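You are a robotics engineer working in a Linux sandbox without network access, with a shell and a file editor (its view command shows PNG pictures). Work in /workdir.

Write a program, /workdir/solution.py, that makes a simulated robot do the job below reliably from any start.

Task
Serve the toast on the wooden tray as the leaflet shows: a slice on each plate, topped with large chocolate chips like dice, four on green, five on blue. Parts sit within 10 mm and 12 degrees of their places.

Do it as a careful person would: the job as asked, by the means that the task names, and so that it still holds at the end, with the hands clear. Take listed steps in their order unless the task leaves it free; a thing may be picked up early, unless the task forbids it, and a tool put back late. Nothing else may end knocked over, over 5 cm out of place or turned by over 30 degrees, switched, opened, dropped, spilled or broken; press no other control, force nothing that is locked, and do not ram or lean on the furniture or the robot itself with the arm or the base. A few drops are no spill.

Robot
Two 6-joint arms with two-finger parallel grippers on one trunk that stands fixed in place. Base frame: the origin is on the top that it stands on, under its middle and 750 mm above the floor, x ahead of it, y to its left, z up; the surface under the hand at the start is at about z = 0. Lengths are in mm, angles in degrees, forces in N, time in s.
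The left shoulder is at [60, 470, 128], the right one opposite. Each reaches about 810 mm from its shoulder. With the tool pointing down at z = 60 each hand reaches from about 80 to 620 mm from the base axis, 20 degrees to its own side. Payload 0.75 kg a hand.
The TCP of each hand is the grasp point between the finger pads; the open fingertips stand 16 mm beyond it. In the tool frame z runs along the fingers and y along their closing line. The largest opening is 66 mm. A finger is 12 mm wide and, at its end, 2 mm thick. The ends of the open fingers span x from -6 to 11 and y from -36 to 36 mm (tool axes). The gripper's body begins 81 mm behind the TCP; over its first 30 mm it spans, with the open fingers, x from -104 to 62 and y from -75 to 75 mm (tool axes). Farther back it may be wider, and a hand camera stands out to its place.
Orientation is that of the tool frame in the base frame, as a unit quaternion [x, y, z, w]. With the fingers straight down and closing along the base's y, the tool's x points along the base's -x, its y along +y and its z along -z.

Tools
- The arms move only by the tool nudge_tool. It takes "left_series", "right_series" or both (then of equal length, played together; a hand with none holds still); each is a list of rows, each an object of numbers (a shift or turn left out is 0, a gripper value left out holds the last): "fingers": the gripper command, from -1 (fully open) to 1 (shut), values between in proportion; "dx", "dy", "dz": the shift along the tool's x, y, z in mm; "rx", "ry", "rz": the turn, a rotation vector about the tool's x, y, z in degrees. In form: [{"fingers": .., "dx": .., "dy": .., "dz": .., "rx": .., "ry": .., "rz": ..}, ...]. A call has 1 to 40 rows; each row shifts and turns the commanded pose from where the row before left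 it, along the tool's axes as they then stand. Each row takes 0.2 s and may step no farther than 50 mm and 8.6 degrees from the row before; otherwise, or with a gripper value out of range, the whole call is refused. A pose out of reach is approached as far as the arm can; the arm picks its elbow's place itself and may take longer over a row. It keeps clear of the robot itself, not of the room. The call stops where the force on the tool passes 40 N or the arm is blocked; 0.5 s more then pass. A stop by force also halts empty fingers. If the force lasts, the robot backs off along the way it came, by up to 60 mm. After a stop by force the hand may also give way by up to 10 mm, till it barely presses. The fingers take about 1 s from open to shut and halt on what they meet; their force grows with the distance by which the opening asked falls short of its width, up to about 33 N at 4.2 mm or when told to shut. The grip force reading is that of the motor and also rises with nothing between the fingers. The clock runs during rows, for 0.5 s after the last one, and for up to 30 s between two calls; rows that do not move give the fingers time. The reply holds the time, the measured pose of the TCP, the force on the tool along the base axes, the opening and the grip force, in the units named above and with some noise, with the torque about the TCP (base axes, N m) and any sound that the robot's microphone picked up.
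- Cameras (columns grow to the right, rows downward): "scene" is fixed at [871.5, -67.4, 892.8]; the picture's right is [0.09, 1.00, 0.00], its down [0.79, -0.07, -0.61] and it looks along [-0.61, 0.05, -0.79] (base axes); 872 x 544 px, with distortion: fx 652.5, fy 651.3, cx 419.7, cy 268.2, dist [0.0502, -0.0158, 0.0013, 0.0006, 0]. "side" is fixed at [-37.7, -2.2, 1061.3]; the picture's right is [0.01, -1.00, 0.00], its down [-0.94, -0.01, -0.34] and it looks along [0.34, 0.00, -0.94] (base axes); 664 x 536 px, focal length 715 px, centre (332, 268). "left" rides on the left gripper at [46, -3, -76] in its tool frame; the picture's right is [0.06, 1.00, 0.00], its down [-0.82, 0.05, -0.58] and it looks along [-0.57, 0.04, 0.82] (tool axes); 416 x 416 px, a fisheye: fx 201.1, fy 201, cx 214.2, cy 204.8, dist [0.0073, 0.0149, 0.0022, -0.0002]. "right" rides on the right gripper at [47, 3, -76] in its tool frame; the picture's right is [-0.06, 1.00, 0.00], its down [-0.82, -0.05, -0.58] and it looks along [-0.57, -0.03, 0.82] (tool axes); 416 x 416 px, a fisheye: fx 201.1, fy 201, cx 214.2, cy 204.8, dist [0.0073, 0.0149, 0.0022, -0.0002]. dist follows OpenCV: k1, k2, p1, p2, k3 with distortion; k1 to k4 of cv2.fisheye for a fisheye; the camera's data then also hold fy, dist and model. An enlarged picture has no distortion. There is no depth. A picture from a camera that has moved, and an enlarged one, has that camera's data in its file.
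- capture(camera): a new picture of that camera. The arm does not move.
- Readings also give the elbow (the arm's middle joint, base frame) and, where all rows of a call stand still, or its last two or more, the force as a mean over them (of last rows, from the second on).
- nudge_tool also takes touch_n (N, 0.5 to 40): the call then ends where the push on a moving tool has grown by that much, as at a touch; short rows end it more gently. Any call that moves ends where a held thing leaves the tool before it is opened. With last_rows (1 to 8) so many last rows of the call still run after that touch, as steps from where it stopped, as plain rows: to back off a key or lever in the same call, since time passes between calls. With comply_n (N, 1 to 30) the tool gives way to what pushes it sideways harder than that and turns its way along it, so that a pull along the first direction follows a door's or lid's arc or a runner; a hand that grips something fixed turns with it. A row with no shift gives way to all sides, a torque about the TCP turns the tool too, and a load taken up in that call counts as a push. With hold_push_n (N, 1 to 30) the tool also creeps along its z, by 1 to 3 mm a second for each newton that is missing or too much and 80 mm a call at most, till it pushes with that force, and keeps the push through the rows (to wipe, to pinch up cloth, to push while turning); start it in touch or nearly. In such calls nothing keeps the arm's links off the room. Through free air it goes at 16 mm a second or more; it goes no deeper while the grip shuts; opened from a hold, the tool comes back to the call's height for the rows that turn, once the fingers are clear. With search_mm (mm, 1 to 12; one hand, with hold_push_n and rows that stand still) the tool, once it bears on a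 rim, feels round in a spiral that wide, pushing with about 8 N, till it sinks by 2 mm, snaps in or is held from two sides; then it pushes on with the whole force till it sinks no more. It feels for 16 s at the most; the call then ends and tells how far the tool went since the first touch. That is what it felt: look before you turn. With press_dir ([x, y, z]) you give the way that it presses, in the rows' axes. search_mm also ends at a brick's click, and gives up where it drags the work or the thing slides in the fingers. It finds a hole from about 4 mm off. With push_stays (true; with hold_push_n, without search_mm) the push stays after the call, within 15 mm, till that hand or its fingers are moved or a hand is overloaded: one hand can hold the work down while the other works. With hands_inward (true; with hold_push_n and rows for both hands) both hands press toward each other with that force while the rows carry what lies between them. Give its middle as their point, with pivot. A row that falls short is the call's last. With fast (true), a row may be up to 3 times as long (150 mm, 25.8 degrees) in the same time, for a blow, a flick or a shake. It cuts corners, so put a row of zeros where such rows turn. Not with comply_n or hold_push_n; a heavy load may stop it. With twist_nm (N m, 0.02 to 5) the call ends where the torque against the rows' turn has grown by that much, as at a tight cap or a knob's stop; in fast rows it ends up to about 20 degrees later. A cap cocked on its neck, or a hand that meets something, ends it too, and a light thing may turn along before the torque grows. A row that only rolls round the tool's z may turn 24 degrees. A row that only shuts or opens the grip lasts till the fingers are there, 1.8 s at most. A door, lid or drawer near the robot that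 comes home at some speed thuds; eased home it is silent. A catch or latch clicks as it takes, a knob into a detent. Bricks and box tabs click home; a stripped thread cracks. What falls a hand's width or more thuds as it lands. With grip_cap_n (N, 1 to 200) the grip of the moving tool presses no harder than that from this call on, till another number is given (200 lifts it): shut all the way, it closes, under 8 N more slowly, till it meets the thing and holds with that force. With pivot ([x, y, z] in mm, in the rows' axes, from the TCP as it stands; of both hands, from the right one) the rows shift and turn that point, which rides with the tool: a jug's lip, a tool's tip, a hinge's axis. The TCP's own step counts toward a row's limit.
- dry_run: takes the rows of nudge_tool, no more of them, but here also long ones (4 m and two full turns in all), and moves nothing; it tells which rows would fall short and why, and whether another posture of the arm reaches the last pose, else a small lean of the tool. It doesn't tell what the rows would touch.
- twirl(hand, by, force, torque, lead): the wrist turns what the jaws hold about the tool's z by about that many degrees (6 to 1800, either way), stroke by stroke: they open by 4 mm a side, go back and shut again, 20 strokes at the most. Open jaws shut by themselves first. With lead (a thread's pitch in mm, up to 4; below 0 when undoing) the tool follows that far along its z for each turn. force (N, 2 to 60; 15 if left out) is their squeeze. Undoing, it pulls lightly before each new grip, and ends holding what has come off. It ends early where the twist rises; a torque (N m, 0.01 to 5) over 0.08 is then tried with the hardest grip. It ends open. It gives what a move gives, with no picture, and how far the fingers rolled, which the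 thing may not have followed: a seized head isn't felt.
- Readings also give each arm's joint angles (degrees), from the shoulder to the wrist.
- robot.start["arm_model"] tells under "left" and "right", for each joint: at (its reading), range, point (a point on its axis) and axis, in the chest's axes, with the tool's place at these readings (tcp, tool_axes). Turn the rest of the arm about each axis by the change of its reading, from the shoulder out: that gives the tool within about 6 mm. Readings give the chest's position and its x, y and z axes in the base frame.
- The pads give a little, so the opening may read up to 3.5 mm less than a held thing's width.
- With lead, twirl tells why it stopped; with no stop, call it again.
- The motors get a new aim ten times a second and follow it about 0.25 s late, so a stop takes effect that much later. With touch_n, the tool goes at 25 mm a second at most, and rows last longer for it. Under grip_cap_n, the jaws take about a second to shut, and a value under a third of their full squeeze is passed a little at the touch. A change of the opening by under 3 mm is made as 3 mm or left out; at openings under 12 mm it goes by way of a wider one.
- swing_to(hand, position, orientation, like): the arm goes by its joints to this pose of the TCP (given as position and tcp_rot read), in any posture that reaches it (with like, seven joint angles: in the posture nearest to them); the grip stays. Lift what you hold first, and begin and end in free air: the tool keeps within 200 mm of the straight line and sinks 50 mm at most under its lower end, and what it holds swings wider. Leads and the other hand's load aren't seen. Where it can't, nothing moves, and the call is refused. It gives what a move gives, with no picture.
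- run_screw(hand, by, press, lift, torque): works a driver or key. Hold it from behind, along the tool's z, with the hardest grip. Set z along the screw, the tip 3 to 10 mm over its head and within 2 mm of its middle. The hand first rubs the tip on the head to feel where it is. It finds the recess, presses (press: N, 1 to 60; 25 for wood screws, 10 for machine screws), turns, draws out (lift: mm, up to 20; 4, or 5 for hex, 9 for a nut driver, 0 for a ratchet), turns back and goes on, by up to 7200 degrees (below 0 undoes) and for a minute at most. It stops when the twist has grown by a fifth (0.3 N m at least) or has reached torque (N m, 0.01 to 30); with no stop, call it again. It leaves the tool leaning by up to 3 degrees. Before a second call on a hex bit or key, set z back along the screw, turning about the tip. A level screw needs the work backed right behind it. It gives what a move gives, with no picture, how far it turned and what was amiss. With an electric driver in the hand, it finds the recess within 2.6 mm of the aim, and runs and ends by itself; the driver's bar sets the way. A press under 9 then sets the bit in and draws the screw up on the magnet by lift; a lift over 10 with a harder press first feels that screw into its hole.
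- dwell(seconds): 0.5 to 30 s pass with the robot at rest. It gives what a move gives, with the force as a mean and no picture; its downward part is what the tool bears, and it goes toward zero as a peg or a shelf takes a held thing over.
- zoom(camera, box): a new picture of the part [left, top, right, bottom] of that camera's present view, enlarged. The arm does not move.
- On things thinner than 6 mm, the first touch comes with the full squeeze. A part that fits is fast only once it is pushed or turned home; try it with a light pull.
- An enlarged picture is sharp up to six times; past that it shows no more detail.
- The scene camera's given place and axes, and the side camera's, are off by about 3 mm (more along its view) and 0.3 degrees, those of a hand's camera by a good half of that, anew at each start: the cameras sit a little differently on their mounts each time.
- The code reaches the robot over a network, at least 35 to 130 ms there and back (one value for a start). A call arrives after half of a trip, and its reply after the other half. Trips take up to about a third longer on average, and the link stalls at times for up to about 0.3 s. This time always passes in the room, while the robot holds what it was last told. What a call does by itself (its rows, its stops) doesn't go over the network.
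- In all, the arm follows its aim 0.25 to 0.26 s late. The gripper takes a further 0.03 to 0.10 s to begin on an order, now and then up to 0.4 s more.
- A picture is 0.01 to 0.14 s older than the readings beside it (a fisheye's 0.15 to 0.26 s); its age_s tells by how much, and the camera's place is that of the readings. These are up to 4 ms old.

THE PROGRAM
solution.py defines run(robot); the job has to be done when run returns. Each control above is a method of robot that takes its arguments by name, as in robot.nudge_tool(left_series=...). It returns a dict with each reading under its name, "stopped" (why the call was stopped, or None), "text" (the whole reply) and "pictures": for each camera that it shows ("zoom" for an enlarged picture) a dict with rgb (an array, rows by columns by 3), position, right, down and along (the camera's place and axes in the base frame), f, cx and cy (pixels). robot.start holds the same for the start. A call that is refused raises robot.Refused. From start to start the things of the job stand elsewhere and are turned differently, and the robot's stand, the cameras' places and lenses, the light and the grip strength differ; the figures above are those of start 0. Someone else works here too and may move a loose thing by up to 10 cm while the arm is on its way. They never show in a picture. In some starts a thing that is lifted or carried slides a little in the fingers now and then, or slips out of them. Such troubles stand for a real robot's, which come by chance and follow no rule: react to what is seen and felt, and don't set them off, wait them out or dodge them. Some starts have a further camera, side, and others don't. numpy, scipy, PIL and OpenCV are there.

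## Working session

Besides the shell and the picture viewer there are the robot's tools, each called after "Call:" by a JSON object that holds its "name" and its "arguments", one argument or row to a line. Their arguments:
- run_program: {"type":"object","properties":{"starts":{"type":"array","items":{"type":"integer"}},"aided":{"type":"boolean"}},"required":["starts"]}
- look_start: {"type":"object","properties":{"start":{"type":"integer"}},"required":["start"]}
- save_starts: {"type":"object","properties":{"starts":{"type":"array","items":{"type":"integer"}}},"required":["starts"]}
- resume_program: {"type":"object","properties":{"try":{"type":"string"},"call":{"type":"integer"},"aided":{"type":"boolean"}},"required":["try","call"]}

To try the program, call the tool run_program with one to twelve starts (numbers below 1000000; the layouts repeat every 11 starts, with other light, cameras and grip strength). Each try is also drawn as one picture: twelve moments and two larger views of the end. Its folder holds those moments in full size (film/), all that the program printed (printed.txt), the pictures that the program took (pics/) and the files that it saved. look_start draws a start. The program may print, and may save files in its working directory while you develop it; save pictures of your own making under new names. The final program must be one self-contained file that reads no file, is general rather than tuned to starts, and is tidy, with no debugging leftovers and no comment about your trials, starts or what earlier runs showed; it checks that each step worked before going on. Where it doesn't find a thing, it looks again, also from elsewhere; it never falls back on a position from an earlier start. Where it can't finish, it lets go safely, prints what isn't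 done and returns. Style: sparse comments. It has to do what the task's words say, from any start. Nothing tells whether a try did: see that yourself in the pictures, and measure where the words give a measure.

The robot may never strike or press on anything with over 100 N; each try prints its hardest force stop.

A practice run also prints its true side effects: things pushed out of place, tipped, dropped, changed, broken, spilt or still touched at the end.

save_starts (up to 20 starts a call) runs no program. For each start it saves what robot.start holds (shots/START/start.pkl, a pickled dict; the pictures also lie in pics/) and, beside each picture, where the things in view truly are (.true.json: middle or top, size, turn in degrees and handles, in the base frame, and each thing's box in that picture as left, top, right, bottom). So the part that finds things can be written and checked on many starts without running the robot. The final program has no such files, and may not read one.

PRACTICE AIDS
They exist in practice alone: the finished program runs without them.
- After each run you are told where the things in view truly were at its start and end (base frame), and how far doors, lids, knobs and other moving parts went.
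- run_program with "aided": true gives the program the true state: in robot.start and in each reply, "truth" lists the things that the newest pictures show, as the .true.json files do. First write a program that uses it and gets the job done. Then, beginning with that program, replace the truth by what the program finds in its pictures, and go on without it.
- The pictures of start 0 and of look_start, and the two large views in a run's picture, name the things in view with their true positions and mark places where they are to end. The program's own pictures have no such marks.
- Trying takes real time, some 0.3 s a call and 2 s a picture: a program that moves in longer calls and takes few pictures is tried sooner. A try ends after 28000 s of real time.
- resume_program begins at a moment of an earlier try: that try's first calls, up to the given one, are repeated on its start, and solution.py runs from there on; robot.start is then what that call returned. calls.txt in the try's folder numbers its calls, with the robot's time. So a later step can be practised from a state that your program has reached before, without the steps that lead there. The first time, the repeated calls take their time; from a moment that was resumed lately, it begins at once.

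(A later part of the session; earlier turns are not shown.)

Call:
{"name": "run_program", "arguments": {
  "starts": [84,96,107,167,187,92,93,94,97,99],
  "aided": true
}}

```text
start 84: the program ran to its end; ended at 791 s after 439 calls; force stops 0; side effects: none; picture: runs/063_start84/film.png
truly, at the start (base frame, mm): wooden tray middle [286.0, 20.0, 9.0], turned 174.0 degrees; green plate middle [214.0, 306.0, 10.0], turned 174.0 degrees; toast slice middle [377.0, 262.0, 67.0], turned -84.0 degrees; large chocolate chip middle [458.0, -332.0, 10.0], turned -89.0 degrees; large chocolate chip middle [490.0, -307.0, 10.0], turned -42.0 degrees; large chocolate chip middle [491.0, -266.0, 10.0], turned 5.0 degrees; large chocolate chip middle [459.0, -240.0, 10.0], turned 52.0 degrees; blue plate middle [147.0, -254.0, 10.0], turned 90.0 degrees; toast slice middle [428.0, 268.0, 67.0], turned -84.0 degrees; large chocolate chip middle [419.0, -249.0, 10.0], turned 99.0 degrees; large chocolate chip middle [401.0, -286.0, 10.0], turned 146.0 degrees; large chocolate chip middle [418.0, -323.0, 10.0], turned -167.0 degrees; large chocolate chip middle [461.0, -296.0, 10.0], turned -120.0 degrees; large chocolate chip middle [434.0, -276.0, 10.0], turned -73.0 degrees; wide yellow dish middle [448.0, -286.0, 16.0], turned -89.0 degrees; wooden toast stand middle [403.0, 265.0, 28.0], turned -84.0 degrees
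truly, at the end (base frame, mm): wooden tray middle [286.0, 20.0, 9.0], turned 174.0 degrees; green plate middle [206.0, 24.0, 15.0], turned 169.0 degrees; toast slice middle [368.0, 14.0, 23.0], turned -3.0 degrees; large chocolate chip middle [388.0, -19.0, 35.0], turned -13.0 degrees; large chocolate chip middle [227.0, -4.0, 34.0], turned 19.0 degrees; large chocolate chip middle [367.0, 12.0, 35.0], turned 35.0 degrees; large chocolate chip middle [345.0, 42.0, 35.0], turned 84.0 degrees; blue plate middle [365.0, 4.0, 15.0], turned 64.0 degrees; toast slice middle [207.0, 32.0, 23.0], turned 176.0 degrees; large chocolate chip middle [183.0, 59.0, 35.0], turned 160.0 degrees; large chocolate chip middle [392.0, 36.0, 36.0], turned -135.0 degrees; large chocolate chip middle [340.0, -14.0, 34.0], turned -120.0 degrees; large chocolate chip middle [178.0, 5.0, 34.0], turned -61.0 degrees; large chocolate chip middle [233.0, 56.0, 35.0], turned -15.0 degrees; wooden toast stand middle [402.0, 265.0, 28.0], turned -84.0 degrees; wide yellow dish middle [441.0, -290.0, 16.0], turned -88.0 degrees
The toast is served.
END plate 4.5 slice 1.5/5.4 y2 z23 chips 3.3/5.1 t1 | plate 7.7 slice 1.2/7.8 y3 z23 chips 1.3/3.2 t1
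calls 439 pics 96 time 790.5

start 96: the program ran to its end; ended at 729 s after 418 calls; force stops 0; side effects: none; picture: runs/063_start96/film.png
truly, at the start (base frame, mm): wooden tray middle [245.0, 0.0, 9.0], turned -90.0 degrees; green plate middle [18.0, 178.0, 10.0], turned -17.0 degrees; toast slice middle [334.0, 283.0, 67.0], turned -94.0 degrees; large chocolate chip middle [378.0, -335.0, 10.0], turned -81.0 degrees; large chocolate chip middle [407.0, -305.0, 10.0], turned -34.0 degrees; large chocolate chip middle [402.0, -265.0, 10.0], turned 13.0 degrees; large chocolate chip middle [367.0, -244.0, 10.0], turned 60.0 degrees; blue plate middle [123.0, -274.0, 10.0], turned 179.0 degrees; toast slice middle [386.0, 280.0, 67.0], turned -94.0 degrees; large chocolate chip middle [329.0, -257.0, 10.0], turned 107.0 degrees; large chocolate chip middle [316.0, -296.0, 10.0], turned 154.0 degrees; large chocolate chip middle [338.0, -330.0, 10.0], turned -159.0 degrees; large chocolate chip middle [377.0, -299.0, 10.0], turned -112.0 degrees; large chocolate chip middle [347.0, -282.0, 10.0], turned -65.0 degrees; wooden toast stand middle [360.0, 281.0, 28.0], turned -94.0 degrees; wide yellow dish middle [362.0, -290.0, 16.0], turned -81.0 degrees
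truly, at the end (base frame, mm): wooden tray middle [243.0, -1.0, 9.0], turned -90.0 degrees; green plate middle [242.0, 79.0, 15.0], turned -46.0 degrees; toast slice middle [249.0, -81.0, 23.0], turned -92.0 degrees; large chocolate chip middle [269.0, 102.0, 35.0], turned -92.0 degrees; large chocolate chip middle [218.0, 102.0, 34.0], turned 89.0 degrees; large chocolate chip middle [216.0, 55.0, 35.0], turned 52.0 degrees; large chocolate chip middle [244.0, -80.0, 35.0], turned 83.0 degrees; blue plate middle [241.0, -82.0, 15.0], turned -120.0 degrees; toast slice middle [247.0, 77.0, 23.0], turned -91.0 degrees; large chocolate chip middle [273.0, -56.0, 35.0], turned 135.0 degrees; large chocolate chip middle [219.0, -57.0, 34.0], turned -168.0 degrees; large chocolate chip middle [218.0, -107.0, 34.0], turned -116.0 degrees; large chocolate chip middle [271.0, 52.0, 35.0], turned -53.0 degrees; large chocolate chip middle [270.0, -107.0, 35.0], turned -36.0 degrees; wide yellow dish middle [350.0, -297.0, 16.0], turned -84.0 degrees; wooden toast stand middle [360.0, 281.0, 28.0], turned -94.0 degrees
The toast is served.
END plate 1.4 slice 3.3/3.0 y-1 z23 chips 4.1/3.1 t1 | plate 2.0 slice 3.4/5.4 y-2 z23 chips 3.6/3.1 t1
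calls 418 pics 92 time 728.5

start 107: the program ran to its end; ended at 792 s after 440 calls; force stops 0; side effects: none; picture: runs/063_start107/film.png
truly, at the start (base frame, mm): wooden tray middle [245.0, 0.0, 9.0], turned -90.0 degrees; green plate middle [18.0, 178.0, 10.0], turned -17.0 degrees; toast slice middle [334.0, 283.0, 67.0], turned -94.0 degrees; large chocolate chip middle [378.0, -335.0, 10.0], turned -81.0 degrees; large chocolate chip middle [407.0, -305.0, 10.0], turned -34.0 degrees; large chocolate chip middle [402.0, -265.0, 10.0], turned 13.0 degrees; large chocolate chip middle [367.0, -244.0, 10.0], turned 60.0 degrees; blue plate middle [123.0, -274.0, 10.0], turned 179.0 degrees; toast slice middle [386.0, 280.0, 67.0], turned -94.0 degrees; large chocolate chip middle [329.0, -257.0, 10.0], turned 107.0 degrees; large chocolate chip middle [316.0, -296.0, 10.0], turned 154.0 degrees; large chocolate chip middle [338.0, -330.0, 10.0], turned -159.0 degrees; large chocolate chip middle [377.0, -299.0, 10.0], turned -112.0 degrees; large chocolate chip middle [347.0, -282.0, 10.0], turned -65.0 degrees; wooden toast stand middle [360.0, 281.0, 28.0], turned -94.0 degrees; wide yellow dish middle [362.0, -290.0, 16.0], turned -81.0 degrees
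truly, at the end (base frame, mm): wooden tray middle [245.0, 0.0, 9.0], turned -90.0 degrees; green plate middle [243.0, 80.0, 15.0], turned -47.0 degrees; toast slice middle [252.0, 80.0, 23.0], turned -90.0 degrees; large chocolate chip middle [247.0, -84.0, 35.0], turned -38.0 degrees; large chocolate chip middle [271.0, -108.0, 35.0], turned -1.0 degrees; large chocolate chip middle [221.0, -57.0, 34.0], turned 59.0 degrees; large chocolate chip middle [218.0, -107.0, 35.0], turned 87.0 degrees; blue plate middle [241.0, -83.0, 15.0], turned -121.0 degrees; toast slice middle [249.0, -84.0, 23.0], turned -92.0 degrees; large chocolate chip middle [275.0, 106.0, 35.0], turned -164.0 degrees; large chocolate chip middle [221.0, 105.0, 34.0], turned -101.0 degrees; large chocolate chip middle [220.0, 55.0, 34.0], turned -102.0 degrees; large chocolate chip middle [271.0, -60.0, 35.0], turned -90.0 degrees; large chocolate chip middle [274.0, 56.0, 36.0], turned 10.0 degrees; wide yellow dish middle [351.0, -295.0, 16.0], turned -81.0 degrees; wooden toast stand middle [359.0, 282.0, 28.0], turned -94.0 degrees
The toast is served.
END plate 2.2 slice 4.4/6.3 y0 z23 chips 3.2/2.5 t1 | plate 4.5 slice 3.3/5.4 y-2 z23 chips 3.6/3.2 t1
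calls 440 pics 98 time 791.7

start 167: the program ran to its end; ended at 780 s after 422 calls; force stops 0; side effects: none; picture: runs/063_start167/film.png
truly, at the start (base frame, mm): wooden tray middle [287.0, 28.0, 9.0], turned 177.0 degrees; green plate middle [172.0, 271.0, 10.0], turned -28.0 degrees; toast slice middle [374.0, 240.0, 67.0], turned -90.0 degrees; large chocolate chip middle [486.0, -421.0, 10.0], turned -115.0 degrees; large chocolate chip middle [526.0, -413.0, 10.0], turned -68.0 degrees; large chocolate chip middle [544.0, -376.0, 10.0], turned -21.0 degrees; large chocolate chip middle [527.0, -339.0, 10.0], turned 26.0 degrees; blue plate middle [150.0, -197.0, 10.0], turned 11.0 degrees; toast slice middle [426.0, 239.0, 67.0], turned -90.0 degrees; large chocolate chip middle [487.0, -329.0, 10.0], turned 73.0 degrees; large chocolate chip middle [455.0, -354.0, 10.0], turned 120.0 degrees; large chocolate chip middle [454.0, -395.0, 10.0], turned 167.0 degrees; large chocolate chip middle [504.0, -390.0, 10.0], turned -146.0 degrees; large chocolate chip middle [489.0, -360.0, 10.0], turned -99.0 degrees; wooden toast stand middle [400.0, 239.0, 28.0], turned -90.0 degrees; wide yellow dish middle [497.0, -375.0, 16.0], turned -115.0 degrees
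truly, at the end (base frame, mm): wooden tray middle [287.0, 28.0, 9.0], turned 177.0 degrees; green plate middle [367.0, 21.0, 15.0], turned -61.0 degrees; toast slice middle [207.0, 30.0, 23.0], turned 4.0 degrees; large chocolate chip middle [229.0, 60.0, 35.0], turned -68.0 degrees; large chocolate chip middle [230.0, 3.0, 35.0], turned -7.0 degrees; large chocolate chip middle [208.0, 30.0, 35.0], turned 37.0 degrees; large chocolate chip middle [342.0, 49.0, 35.0], turned 72.0 degrees; blue plate middle [207.0, 33.0, 15.0], turned -4.0 degrees; toast slice middle [364.0, 18.0, 23.0], turned -4.0 degrees; large chocolate chip middle [393.0, 48.0, 35.0], turned 145.0 degrees; large chocolate chip middle [389.0, -6.0, 35.0], turned -163.0 degrees; large chocolate chip middle [183.0, 59.0, 35.0], turned -118.0 degrees; large chocolate chip middle [181.0, 5.0, 35.0], turned -85.0 degrees; large chocolate chip middle [339.0, -5.0, 35.0], turned -36.0 degrees; wide yellow dish middle [501.0, -368.0, 16.0], turned -114.0 degrees; wooden toast stand middle [400.0, 239.0, 28.0], turned -90.0 degrees
The toast is served.
END plate 2.9 slice 4.8/2.8 y-1 z23 chips 4.7/3.6 t1 | plate 1.2 slice 1.1/0.4 y7 z23 chips 3.2/5.2 t0
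calls 422 pics 92 time 779.9

start 187: the program ran to its end; ended at 853 s after 474 calls; force stops 0; side effects: none; picture: runs/063_start187/film.png
truly, at the start (base frame, mm): wooden tray middle [255.0, 17.0, 9.0], turned 22.0 degrees; green plate middle [122.0, 290.0, 10.0], turned 72.0 degrees; toast slice middle [349.0, 329.0, 67.0], turned -109.0 degrees; large chocolate chip middle [478.0, -306.0, 10.0], turned -107.0 degrees; large chocolate chip middle [516.0, -292.0, 10.0], turned -60.0 degrees; large chocolate chip middle [529.0, -253.0, 10.0], turned -13.0 degrees; large chocolate chip middle [507.0, -219.0, 10.0], turned 34.0 degrees; blue plate middle [201.0, -276.0, 10.0], turned 52.0 degrees; toast slice middle [398.0, 312.0, 67.0], turned -109.0 degrees; large chocolate chip middle [466.0, -215.0, 10.0], turned 81.0 degrees; large chocolate chip middle [438.0, -244.0, 10.0], turned 128.0 degrees; large chocolate chip middle [443.0, -285.0, 10.0], turned 175.0 degrees; large chocolate chip middle [492.0, -273.0, 10.0], turned -138.0 degrees; large chocolate chip middle [472.0, -246.0, 10.0], turned -91.0 degrees; leaflet middle [569.0, 83.0, 133.0], turned -91.0 degrees; wide yellow dish middle [482.0, -259.0, 16.0], turned -107.0 degrees
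truly, at the end (base frame, mm): wooden tray middle [254.0, 17.0, 9.0], turned 22.0 degrees; green plate middle [329.0, 49.0, 15.0], turned 61.0 degrees; toast slice middle [179.0, -17.0, 23.0], turned -162.0 degrees; large chocolate chip middle [148.0, 3.0, 35.0], turned -49.0 degrees; large chocolate chip middle [166.0, -49.0, 35.0], turned 0.0 degrees; large chocolate chip middle [210.0, -31.0, 35.0], turned 31.0 degrees; large chocolate chip middle [181.0, -15.0, 35.0], turned 83.0 degrees; blue plate middle [181.0, -13.0, 15.0], turned 64.0 degrees; toast slice middle [335.0, 41.0, 23.0], turned 24.0 degrees; large chocolate chip middle [301.0, 63.0, 34.0], turned 109.0 degrees; large chocolate chip middle [322.0, 10.0, 35.0], turned 143.0 degrees; large chocolate chip middle [365.0, 28.0, 36.0], turned -123.0 degrees; large chocolate chip middle [192.0, 20.0, 35.0], turned -97.0 degrees; large chocolate chip middle [345.0, 79.0, 35.0], turned -24.0 degrees; wooden toast stand middle [373.0, 320.0, 28.0], turned -109.0 degrees; wide yellow dish middle [479.0, -261.0, 16.0], turned -108.0 degrees
STOPPED 40 stopped in row 5 (left hand): the held thing left the tool; the commanded pose is now the measured one
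green plate on the tray: stopped in row 5 (left hand): the held thing left the tool; the commanded pose is now the measured one; looking again
The toast is served.
END plate 1.7 slice 6.2/7.4 y2 z23 chips 6.0/4.6 t1 | plate 2.1 slice 1.5/3.2 y-4 z23 chips 2.7/2.9 t1
calls 474 pics 103 time 852.3

start 92: the program ran to its end; ended at 685 s after 406 calls; force stops 0; side effects: none; picture: runs/063_start92/film.png
truly, at the start (base frame, mm): wooden tray middle [273.0, -42.0, 9.0], turned -170.0 degrees; green plate middle [206.0, 325.0, 10.0], turned -108.0 degrees; toast slice middle [399.0, 173.0, 67.0], turned -104.0 degrees; large chocolate chip middle [471.0, -366.0, 10.0], turned -84.0 degrees; large chocolate chip middle [501.0, -338.0, 10.0], turned -37.0 degrees; large chocolate chip middle [498.0, -297.0, 10.0], turned 10.0 degrees; large chocolate chip middle [464.0, -274.0, 10.0], turned 57.0 degrees; blue plate middle [242.0, -360.0, 10.0], turned -67.0 degrees; toast slice middle [450.0, 161.0, 67.0], turned -104.0 degrees; large chocolate chip middle [425.0, -286.0, 10.0], turned 104.0 degrees; large chocolate chip middle [410.0, -324.0, 10.0], turned 151.0 degrees; large chocolate chip middle [431.0, -360.0, 10.0], turned -162.0 degrees; large chocolate chip middle [471.0, -330.0, 10.0], turned -115.0 degrees; large chocolate chip middle [442.0, -312.0, 10.0], turned -68.0 degrees; wide yellow dish middle [457.0, -321.0, 16.0], turned -84.0 degrees; wooden toast stand middle [424.0, 167.0, 28.0], turned -104.0 degrees
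truly, at the end (base frame, mm): wooden tray middle [274.0, -42.0, 9.0], turned -171.0 degrees; green plate middle [196.0, -60.0, 15.0], turned -95.0 degrees; toast slice middle [194.0, -52.0, 23.0], turned -170.0 degrees; large chocolate chip middle [330.0, -58.0, 35.0], turned -39.0 degrees; large chocolate chip middle [323.0, -4.0, 35.0], turned 11.0 degrees; large chocolate chip middle [353.0, -26.0, 35.0], turned 58.0 degrees; large chocolate chip middle [223.0, -77.0, 35.0], turned 93.0 degrees; blue plate middle [353.0, -28.0, 15.0], turned -76.0 degrees; toast slice middle [350.0, -22.0, 23.0], turned -170.0 degrees; large chocolate chip middle [175.0, -85.0, 35.0], turned 149.0 degrees; large chocolate chip middle [164.0, -32.0, 35.0], turned -147.0 degrees; large chocolate chip middle [382.0, -48.0, 35.0], turned -128.0 degrees; large chocolate chip middle [371.0, 5.0, 35.0], turned -54.0 degrees; large chocolate chip middle [212.0, -25.0, 35.0], turned -8.0 degrees; wide yellow dish middle [461.0, -315.0, 16.0], turned -83.0 degrees; wooden toast stand middle [424.0, 167.0, 28.0], turned -104.0 degrees
The toast is served.
END plate 5.7 slice 0.4/5.6 y1 z23 chips 2.1/2.2 t1 | plate 1.7 slice 5.9/4.2 y1 z23 chips 4.8/3.3 t0
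calls 406 pics 95 time 684.5

start 93: the program ran to its end; ended at 812 s after 465 calls; force stops 0; side effects: none; picture: runs/063_start93/film.png
truly, at the start (base frame, mm): wooden tray middle [269.0, 9.0, 9.0], turned -15.0 degrees; green plate middle [179.0, 287.0, 10.0], turned -48.0 degrees; toast slice middle [413.0, 270.0, 67.0], turned -106.0 degrees; large chocolate chip middle [448.0, -435.0, 10.0], turned -90.0 degrees; large chocolate chip middle [481.0, -411.0, 10.0], turned -43.0 degrees; large chocolate chip middle [482.0, -370.0, 10.0], turned 4.0 degrees; large chocolate chip middle [451.0, -344.0, 10.0], turned 51.0 degrees; blue plate middle [166.0, -261.0, 10.0], turned 12.0 degrees; toast slice middle [463.0, 256.0, 67.0], turned -106.0 degrees; large chocolate chip middle [411.0, -351.0, 10.0], turned 98.0 degrees; large chocolate chip middle [392.0, -387.0, 10.0], turned 145.0 degrees; large chocolate chip middle [408.0, -424.0, 10.0], turned -168.0 degrees; large chocolate chip middle [452.0, -400.0, 10.0], turned -121.0 degrees; large chocolate chip middle [425.0, -379.0, 10.0], turned -74.0 degrees; wide yellow dish middle [439.0, -389.0, 16.0], turned -90.0 degrees; wooden toast stand middle [438.0, 263.0, 28.0], turned -106.0 degrees
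truly, at the end (base frame, mm): wooden tray middle [269.0, 9.0, 9.0], turned -15.0 degrees; green plate middle [192.0, 29.0, 15.0], turned -26.0 degrees; toast slice middle [193.0, 36.0, 23.0], turned 164.0 degrees; large chocolate chip middle [379.0, 7.0, 35.0], turned -75.0 degrees; large chocolate chip middle [349.0, -12.0, 35.0], turned 28.0 degrees; large chocolate chip middle [207.0, -1.0, 35.0], turned 65.0 degrees; large chocolate chip middle [161.0, 12.0, 35.0], turned 111.0 degrees; blue plate middle [351.0, -13.0, 15.0], turned -3.0 degrees; toast slice middle [353.0, -7.0, 23.0], turned -15.0 degrees; large chocolate chip middle [220.0, 50.0, 35.0], turned 158.0 degrees; large chocolate chip middle [367.0, -43.0, 35.0], turned 172.0 degrees; large chocolate chip middle [321.0, -33.0, 35.0], turned -123.0 degrees; large chocolate chip middle [331.0, 20.0, 35.0], turned -44.0 degrees; large chocolate chip middle [174.0, 64.0, 35.0], turned -10.0 degrees; wide yellow dish middle [436.0, -391.0, 16.0], turned -90.0 degrees; wooden toast stand middle [437.0, 263.0, 28.0], turned -106.0 degrees
green plate on the tray: the green plate has moved; looking again
The toast is served.
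END plate 1.6 slice 3.8/4.4 y-1 z23 chips 1.9/3.9 t1 | plate 3.9 slice 5.6/3.6 y0 z23 chips 4.1/5.8 t0
calls 465 pics 103 time 812.0

start 94: the program ran to its end; ended at 729 s after 413 calls; force stops 0; side effects: none; picture: runs/063_start94/film.png
truly, at the start (base frame, mm): wooden tray middle [274.0, -12.0, 9.0], turned 1.0 degrees; green plate middle [163.0, 277.0, 10.0], turned 115.0 degrees; toast slice middle [431.0, 204.0, 67.0], turned -94.0 degrees; large chocolate chip middle [498.0, -424.0, 10.0], turned -79.0 degrees; large chocolate chip middle [526.0, -394.0, 10.0], turned -32.0 degrees; large chocolate chip middle [519.0, -353.0, 10.0], turned 15.0 degrees; large chocolate chip middle [484.0, -333.0, 10.0], turned 62.0 degrees; blue plate middle [263.0, -298.0, 10.0], turned -131.0 degrees; toast slice middle [483.0, 200.0, 67.0], turned -94.0 degrees; large chocolate chip middle [446.0, -348.0, 10.0], turned 109.0 degrees; large chocolate chip middle [434.0, -387.0, 10.0], turned 156.0 degrees; large chocolate chip middle [457.0, -421.0, 10.0], turned -157.0 degrees; large chocolate chip middle [495.0, -388.0, 10.0], turned -110.0 degrees; large chocolate chip middle [465.0, -372.0, 10.0], turned -63.0 degrees; wooden toast stand middle [457.0, 202.0, 28.0], turned -94.0 degrees; wide yellow dish middle [481.0, -380.0, 16.0], turned -79.0 degrees
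truly, at the end (base frame, mm): wooden tray middle [274.0, -12.0, 9.0], turned 1.0 degrees; green plate middle [192.0, -16.0, 15.0], turned 135.0 degrees; toast slice middle [193.0, -10.0, 23.0], turned -179.0 degrees; large chocolate chip middle [380.0, -37.0, 35.0], turned -16.0 degrees; large chocolate chip middle [218.0, -43.0, 35.0], turned 28.0 degrees; large chocolate chip middle [355.0, -12.0, 35.0], turned 43.0 degrees; large chocolate chip middle [331.0, 17.0, 35.0], turned 78.0 degrees; blue plate middle [355.0, -12.0, 15.0], turned -117.0 degrees; toast slice middle [356.0, -6.0, 23.0], turned -178.0 degrees; large chocolate chip middle [171.0, 13.0, 35.0], turned -178.0 degrees; large chocolate chip middle [378.0, 20.0, 35.0], turned -113.0 degrees; large chocolate chip middle [331.0, -36.0, 34.0], turned -98.0 degrees; large chocolate chip middle [169.0, -41.0, 35.0], turned -52.0 degrees; large chocolate chip middle [216.0, 14.0, 35.0], turned 12.0 degrees; wide yellow dish middle [475.0, -385.0, 16.0], turned -79.0 degrees; wooden toast stand middle [457.0, 202.0, 28.0], turned -94.0 degrees
The toast is served.
END plate 2.8 slice 0.7/3.5 y0 z23 chips 3.1/3.8 t0 | plate 1.4 slice 2.2/3.5 y1 z23 chips 3.2/3.5 t1
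calls 413 pics 92 time 729.0

start 97: the program ran to its end; ended at 751 s after 408 calls; force stops 0; side effects: none; picture: runs/063_start97/film.png
truly, at the start (base frame, mm): wooden tray middle [242.0, 9.0, 9.0], turned 90.0 degrees; green plate middle [222.0, 350.0, 10.0], turned -117.0 degrees; toast slice middle [372.0, 300.0, 67.0], turned -85.0 degrees; large chocolate chip middle [403.0, -388.0, 10.0], turned -70.0 degrees; large chocolate chip middle [426.0, -354.0, 10.0], turned -23.0 degrees; large chocolate chip middle [413.0, -315.0, 10.0], turned 24.0 degrees; large chocolate chip middle [375.0, -301.0, 10.0], turned 71.0 degrees; blue plate middle [62.0, -269.0, 10.0], turned 97.0 degrees; toast slice middle [424.0, 304.0, 67.0], turned -85.0 degrees; large chocolate chip middle [340.0, -322.0, 10.0], turned 118.0 degrees; large chocolate chip middle [334.0, -362.0, 10.0], turned 165.0 degrees; large chocolate chip middle [362.0, -392.0, 10.0], turned -148.0 degrees; large chocolate chip middle [395.0, -353.0, 10.0], turned -101.0 degrees; large chocolate chip middle [363.0, -343.0, 10.0], turned -54.0 degrees; wooden toast stand middle [398.0, 302.0, 28.0], turned -85.0 degrees; wide yellow dish middle [379.0, -348.0, 16.0], turned -70.0 degrees
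truly, at the end (base frame, mm): wooden tray middle [241.0, 11.0, 9.0], turned 90.0 degrees; green plate middle [240.0, 94.0, 15.0], turned 164.0 degrees; toast slice middle [237.0, -73.0, 23.0], turned -90.0 degrees; large chocolate chip middle [266.0, -47.0, 34.0], turned -11.0 degrees; large chocolate chip middle [239.0, -71.0, 35.0], turned 22.0 degrees; large chocolate chip middle [213.0, -96.0, 36.0], turned 68.0 degrees; large chocolate chip middle [274.0, 116.0, 36.0], turned -170.0 degrees; blue plate middle [239.0, -70.0, 15.0], turned 58.0 degrees; toast slice middle [249.0, 95.0, 23.0], turned -92.0 degrees; large chocolate chip middle [271.0, 69.0, 35.0], turned 102.0 degrees; large chocolate chip middle [212.0, -47.0, 35.0], turned -137.0 degrees; large chocolate chip middle [265.0, -95.0, 35.0], turned -104.0 degrees; large chocolate chip middle [216.0, 68.0, 34.0], turned -11.0 degrees; large chocolate chip middle [218.0, 119.0, 35.0], turned 51.0 degrees; wide yellow dish middle [380.0, -348.0, 16.0], turned -70.0 degrees; wooden toast stand middle [395.0, 302.0, 28.0], turned -85.0 degrees
The toast is served.
END plate 2.2 slice 6.1/6.4 y-2 z23 chips 6.0/4.8 t1 | plate 2.0 slice 7.3/5.6 y0 z23 chips 3.2/5.8 t2
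calls 408 pics 89 time 750.6

start 99: the program ran to its end; ended at 866 s after 447 calls; force stops 0; side effects: none; picture: runs/063_start99/film.png
truly, at the start (base frame, mm): wooden tray middle [255.0, 17.0, 9.0], turned 22.0 degrees; green plate middle [122.0, 290.0, 10.0], turned 72.0 degrees; toast slice middle [349.0, 329.0, 67.0], turned -109.0 degrees; large chocolate chip middle [478.0, -306.0, 10.0], turned -107.0 degrees; large chocolate chip middle [516.0, -292.0, 10.0], turned -60.0 degrees; large chocolate chip middle [529.0, -254.0, 10.0], turned -13.0 degrees; large chocolate chip middle [507.0, -219.0, 10.0], turned 34.0 degrees; blue plate middle [201.0, -276.0, 10.0], turned 52.0 degrees; toast slice middle [398.0, 312.0, 67.0], turned -109.0 degrees; large chocolate chip middle [466.0, -215.0, 10.0], turned 81.0 degrees; large chocolate chip middle [438.0, -244.0, 10.0], turned 128.0 degrees; large chocolate chip middle [443.0, -285.0, 10.0], turned 175.0 degrees; large chocolate chip middle [492.0, -273.0, 10.0], turned -138.0 degrees; large chocolate chip middle [472.0, -246.0, 10.0], turned -91.0 degrees; wooden toast stand middle [373.0, 320.0, 28.0], turned -109.0 degrees; wide yellow dish middle [482.0, -259.0, 16.0], turned -107.0 degrees
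truly, at the end (base frame, mm): wooden tray middle [255.0, 17.0, 9.0], turned 22.0 degrees; green plate middle [331.0, 52.0, 15.0], turned 61.0 degrees; toast slice middle [336.0, 42.0, 23.0], turned 22.0 degrees; large chocolate chip middle [165.0, -49.0, 35.0], turned -54.0 degrees; large chocolate chip middle [365.0, 29.0, 36.0], turned -17.0 degrees; large chocolate chip middle [191.0, 20.0, 35.0], turned 34.0 degrees; large chocolate chip middle [147.0, 3.0, 35.0], turned 93.0 degrees; blue plate middle [177.0, -13.0, 15.0], turned 65.0 degrees; toast slice middle [177.0, -15.0, 23.0], turned -160.0 degrees; large chocolate chip middle [300.0, 63.0, 34.0], turned 124.0 degrees; large chocolate chip middle [176.0, -13.0, 35.0], turned 173.0 degrees; large chocolate chip middle [210.0, -31.0, 34.0], turned -141.0 degrees; large chocolate chip middle [320.0, 13.0, 36.0], turned -109.0 degrees; large chocolate chip middle [346.0, 79.0, 34.0], turned -19.0 degrees; wooden toast stand middle [373.0, 320.0, 28.0], turned -109.0 degrees; wide yellow dish middle [486.0, -254.0, 16.0], turned -107.0 degrees
no side
The toast is served.
END plate 4.7 slice 5.7/8.5 y0 z23 chips 4.4/3.8 t1 | plate 2.9 slice 4.0/1.1 y-2 z23 chips 3.9/3.7 t1
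calls 447 pics 88 time 865.2
```

```bash
cd /workdir && cat build.sh && wc -l src/*.py
```

```text
#!/bin/bash
# ./build.sh final | ./build.sh dev [extra files]
cd /workdir
if [ "$1" = final ]; then cat src/*.py > solution.py
else shift; cat src/*.py "$@" dev/hooks.py > solution.py; fi
python3 -m py_compile solution.py && wc -l solution.py
  180 src/10_geometry.py
  180 src/20_things.py
  298 src/30_vision.py
  254 src/40_arm.py
  233 src/50_scene.py
  111 src/60_room.py
  102 src/65_grips.py
  715 src/70_job.py
 2073 total
```

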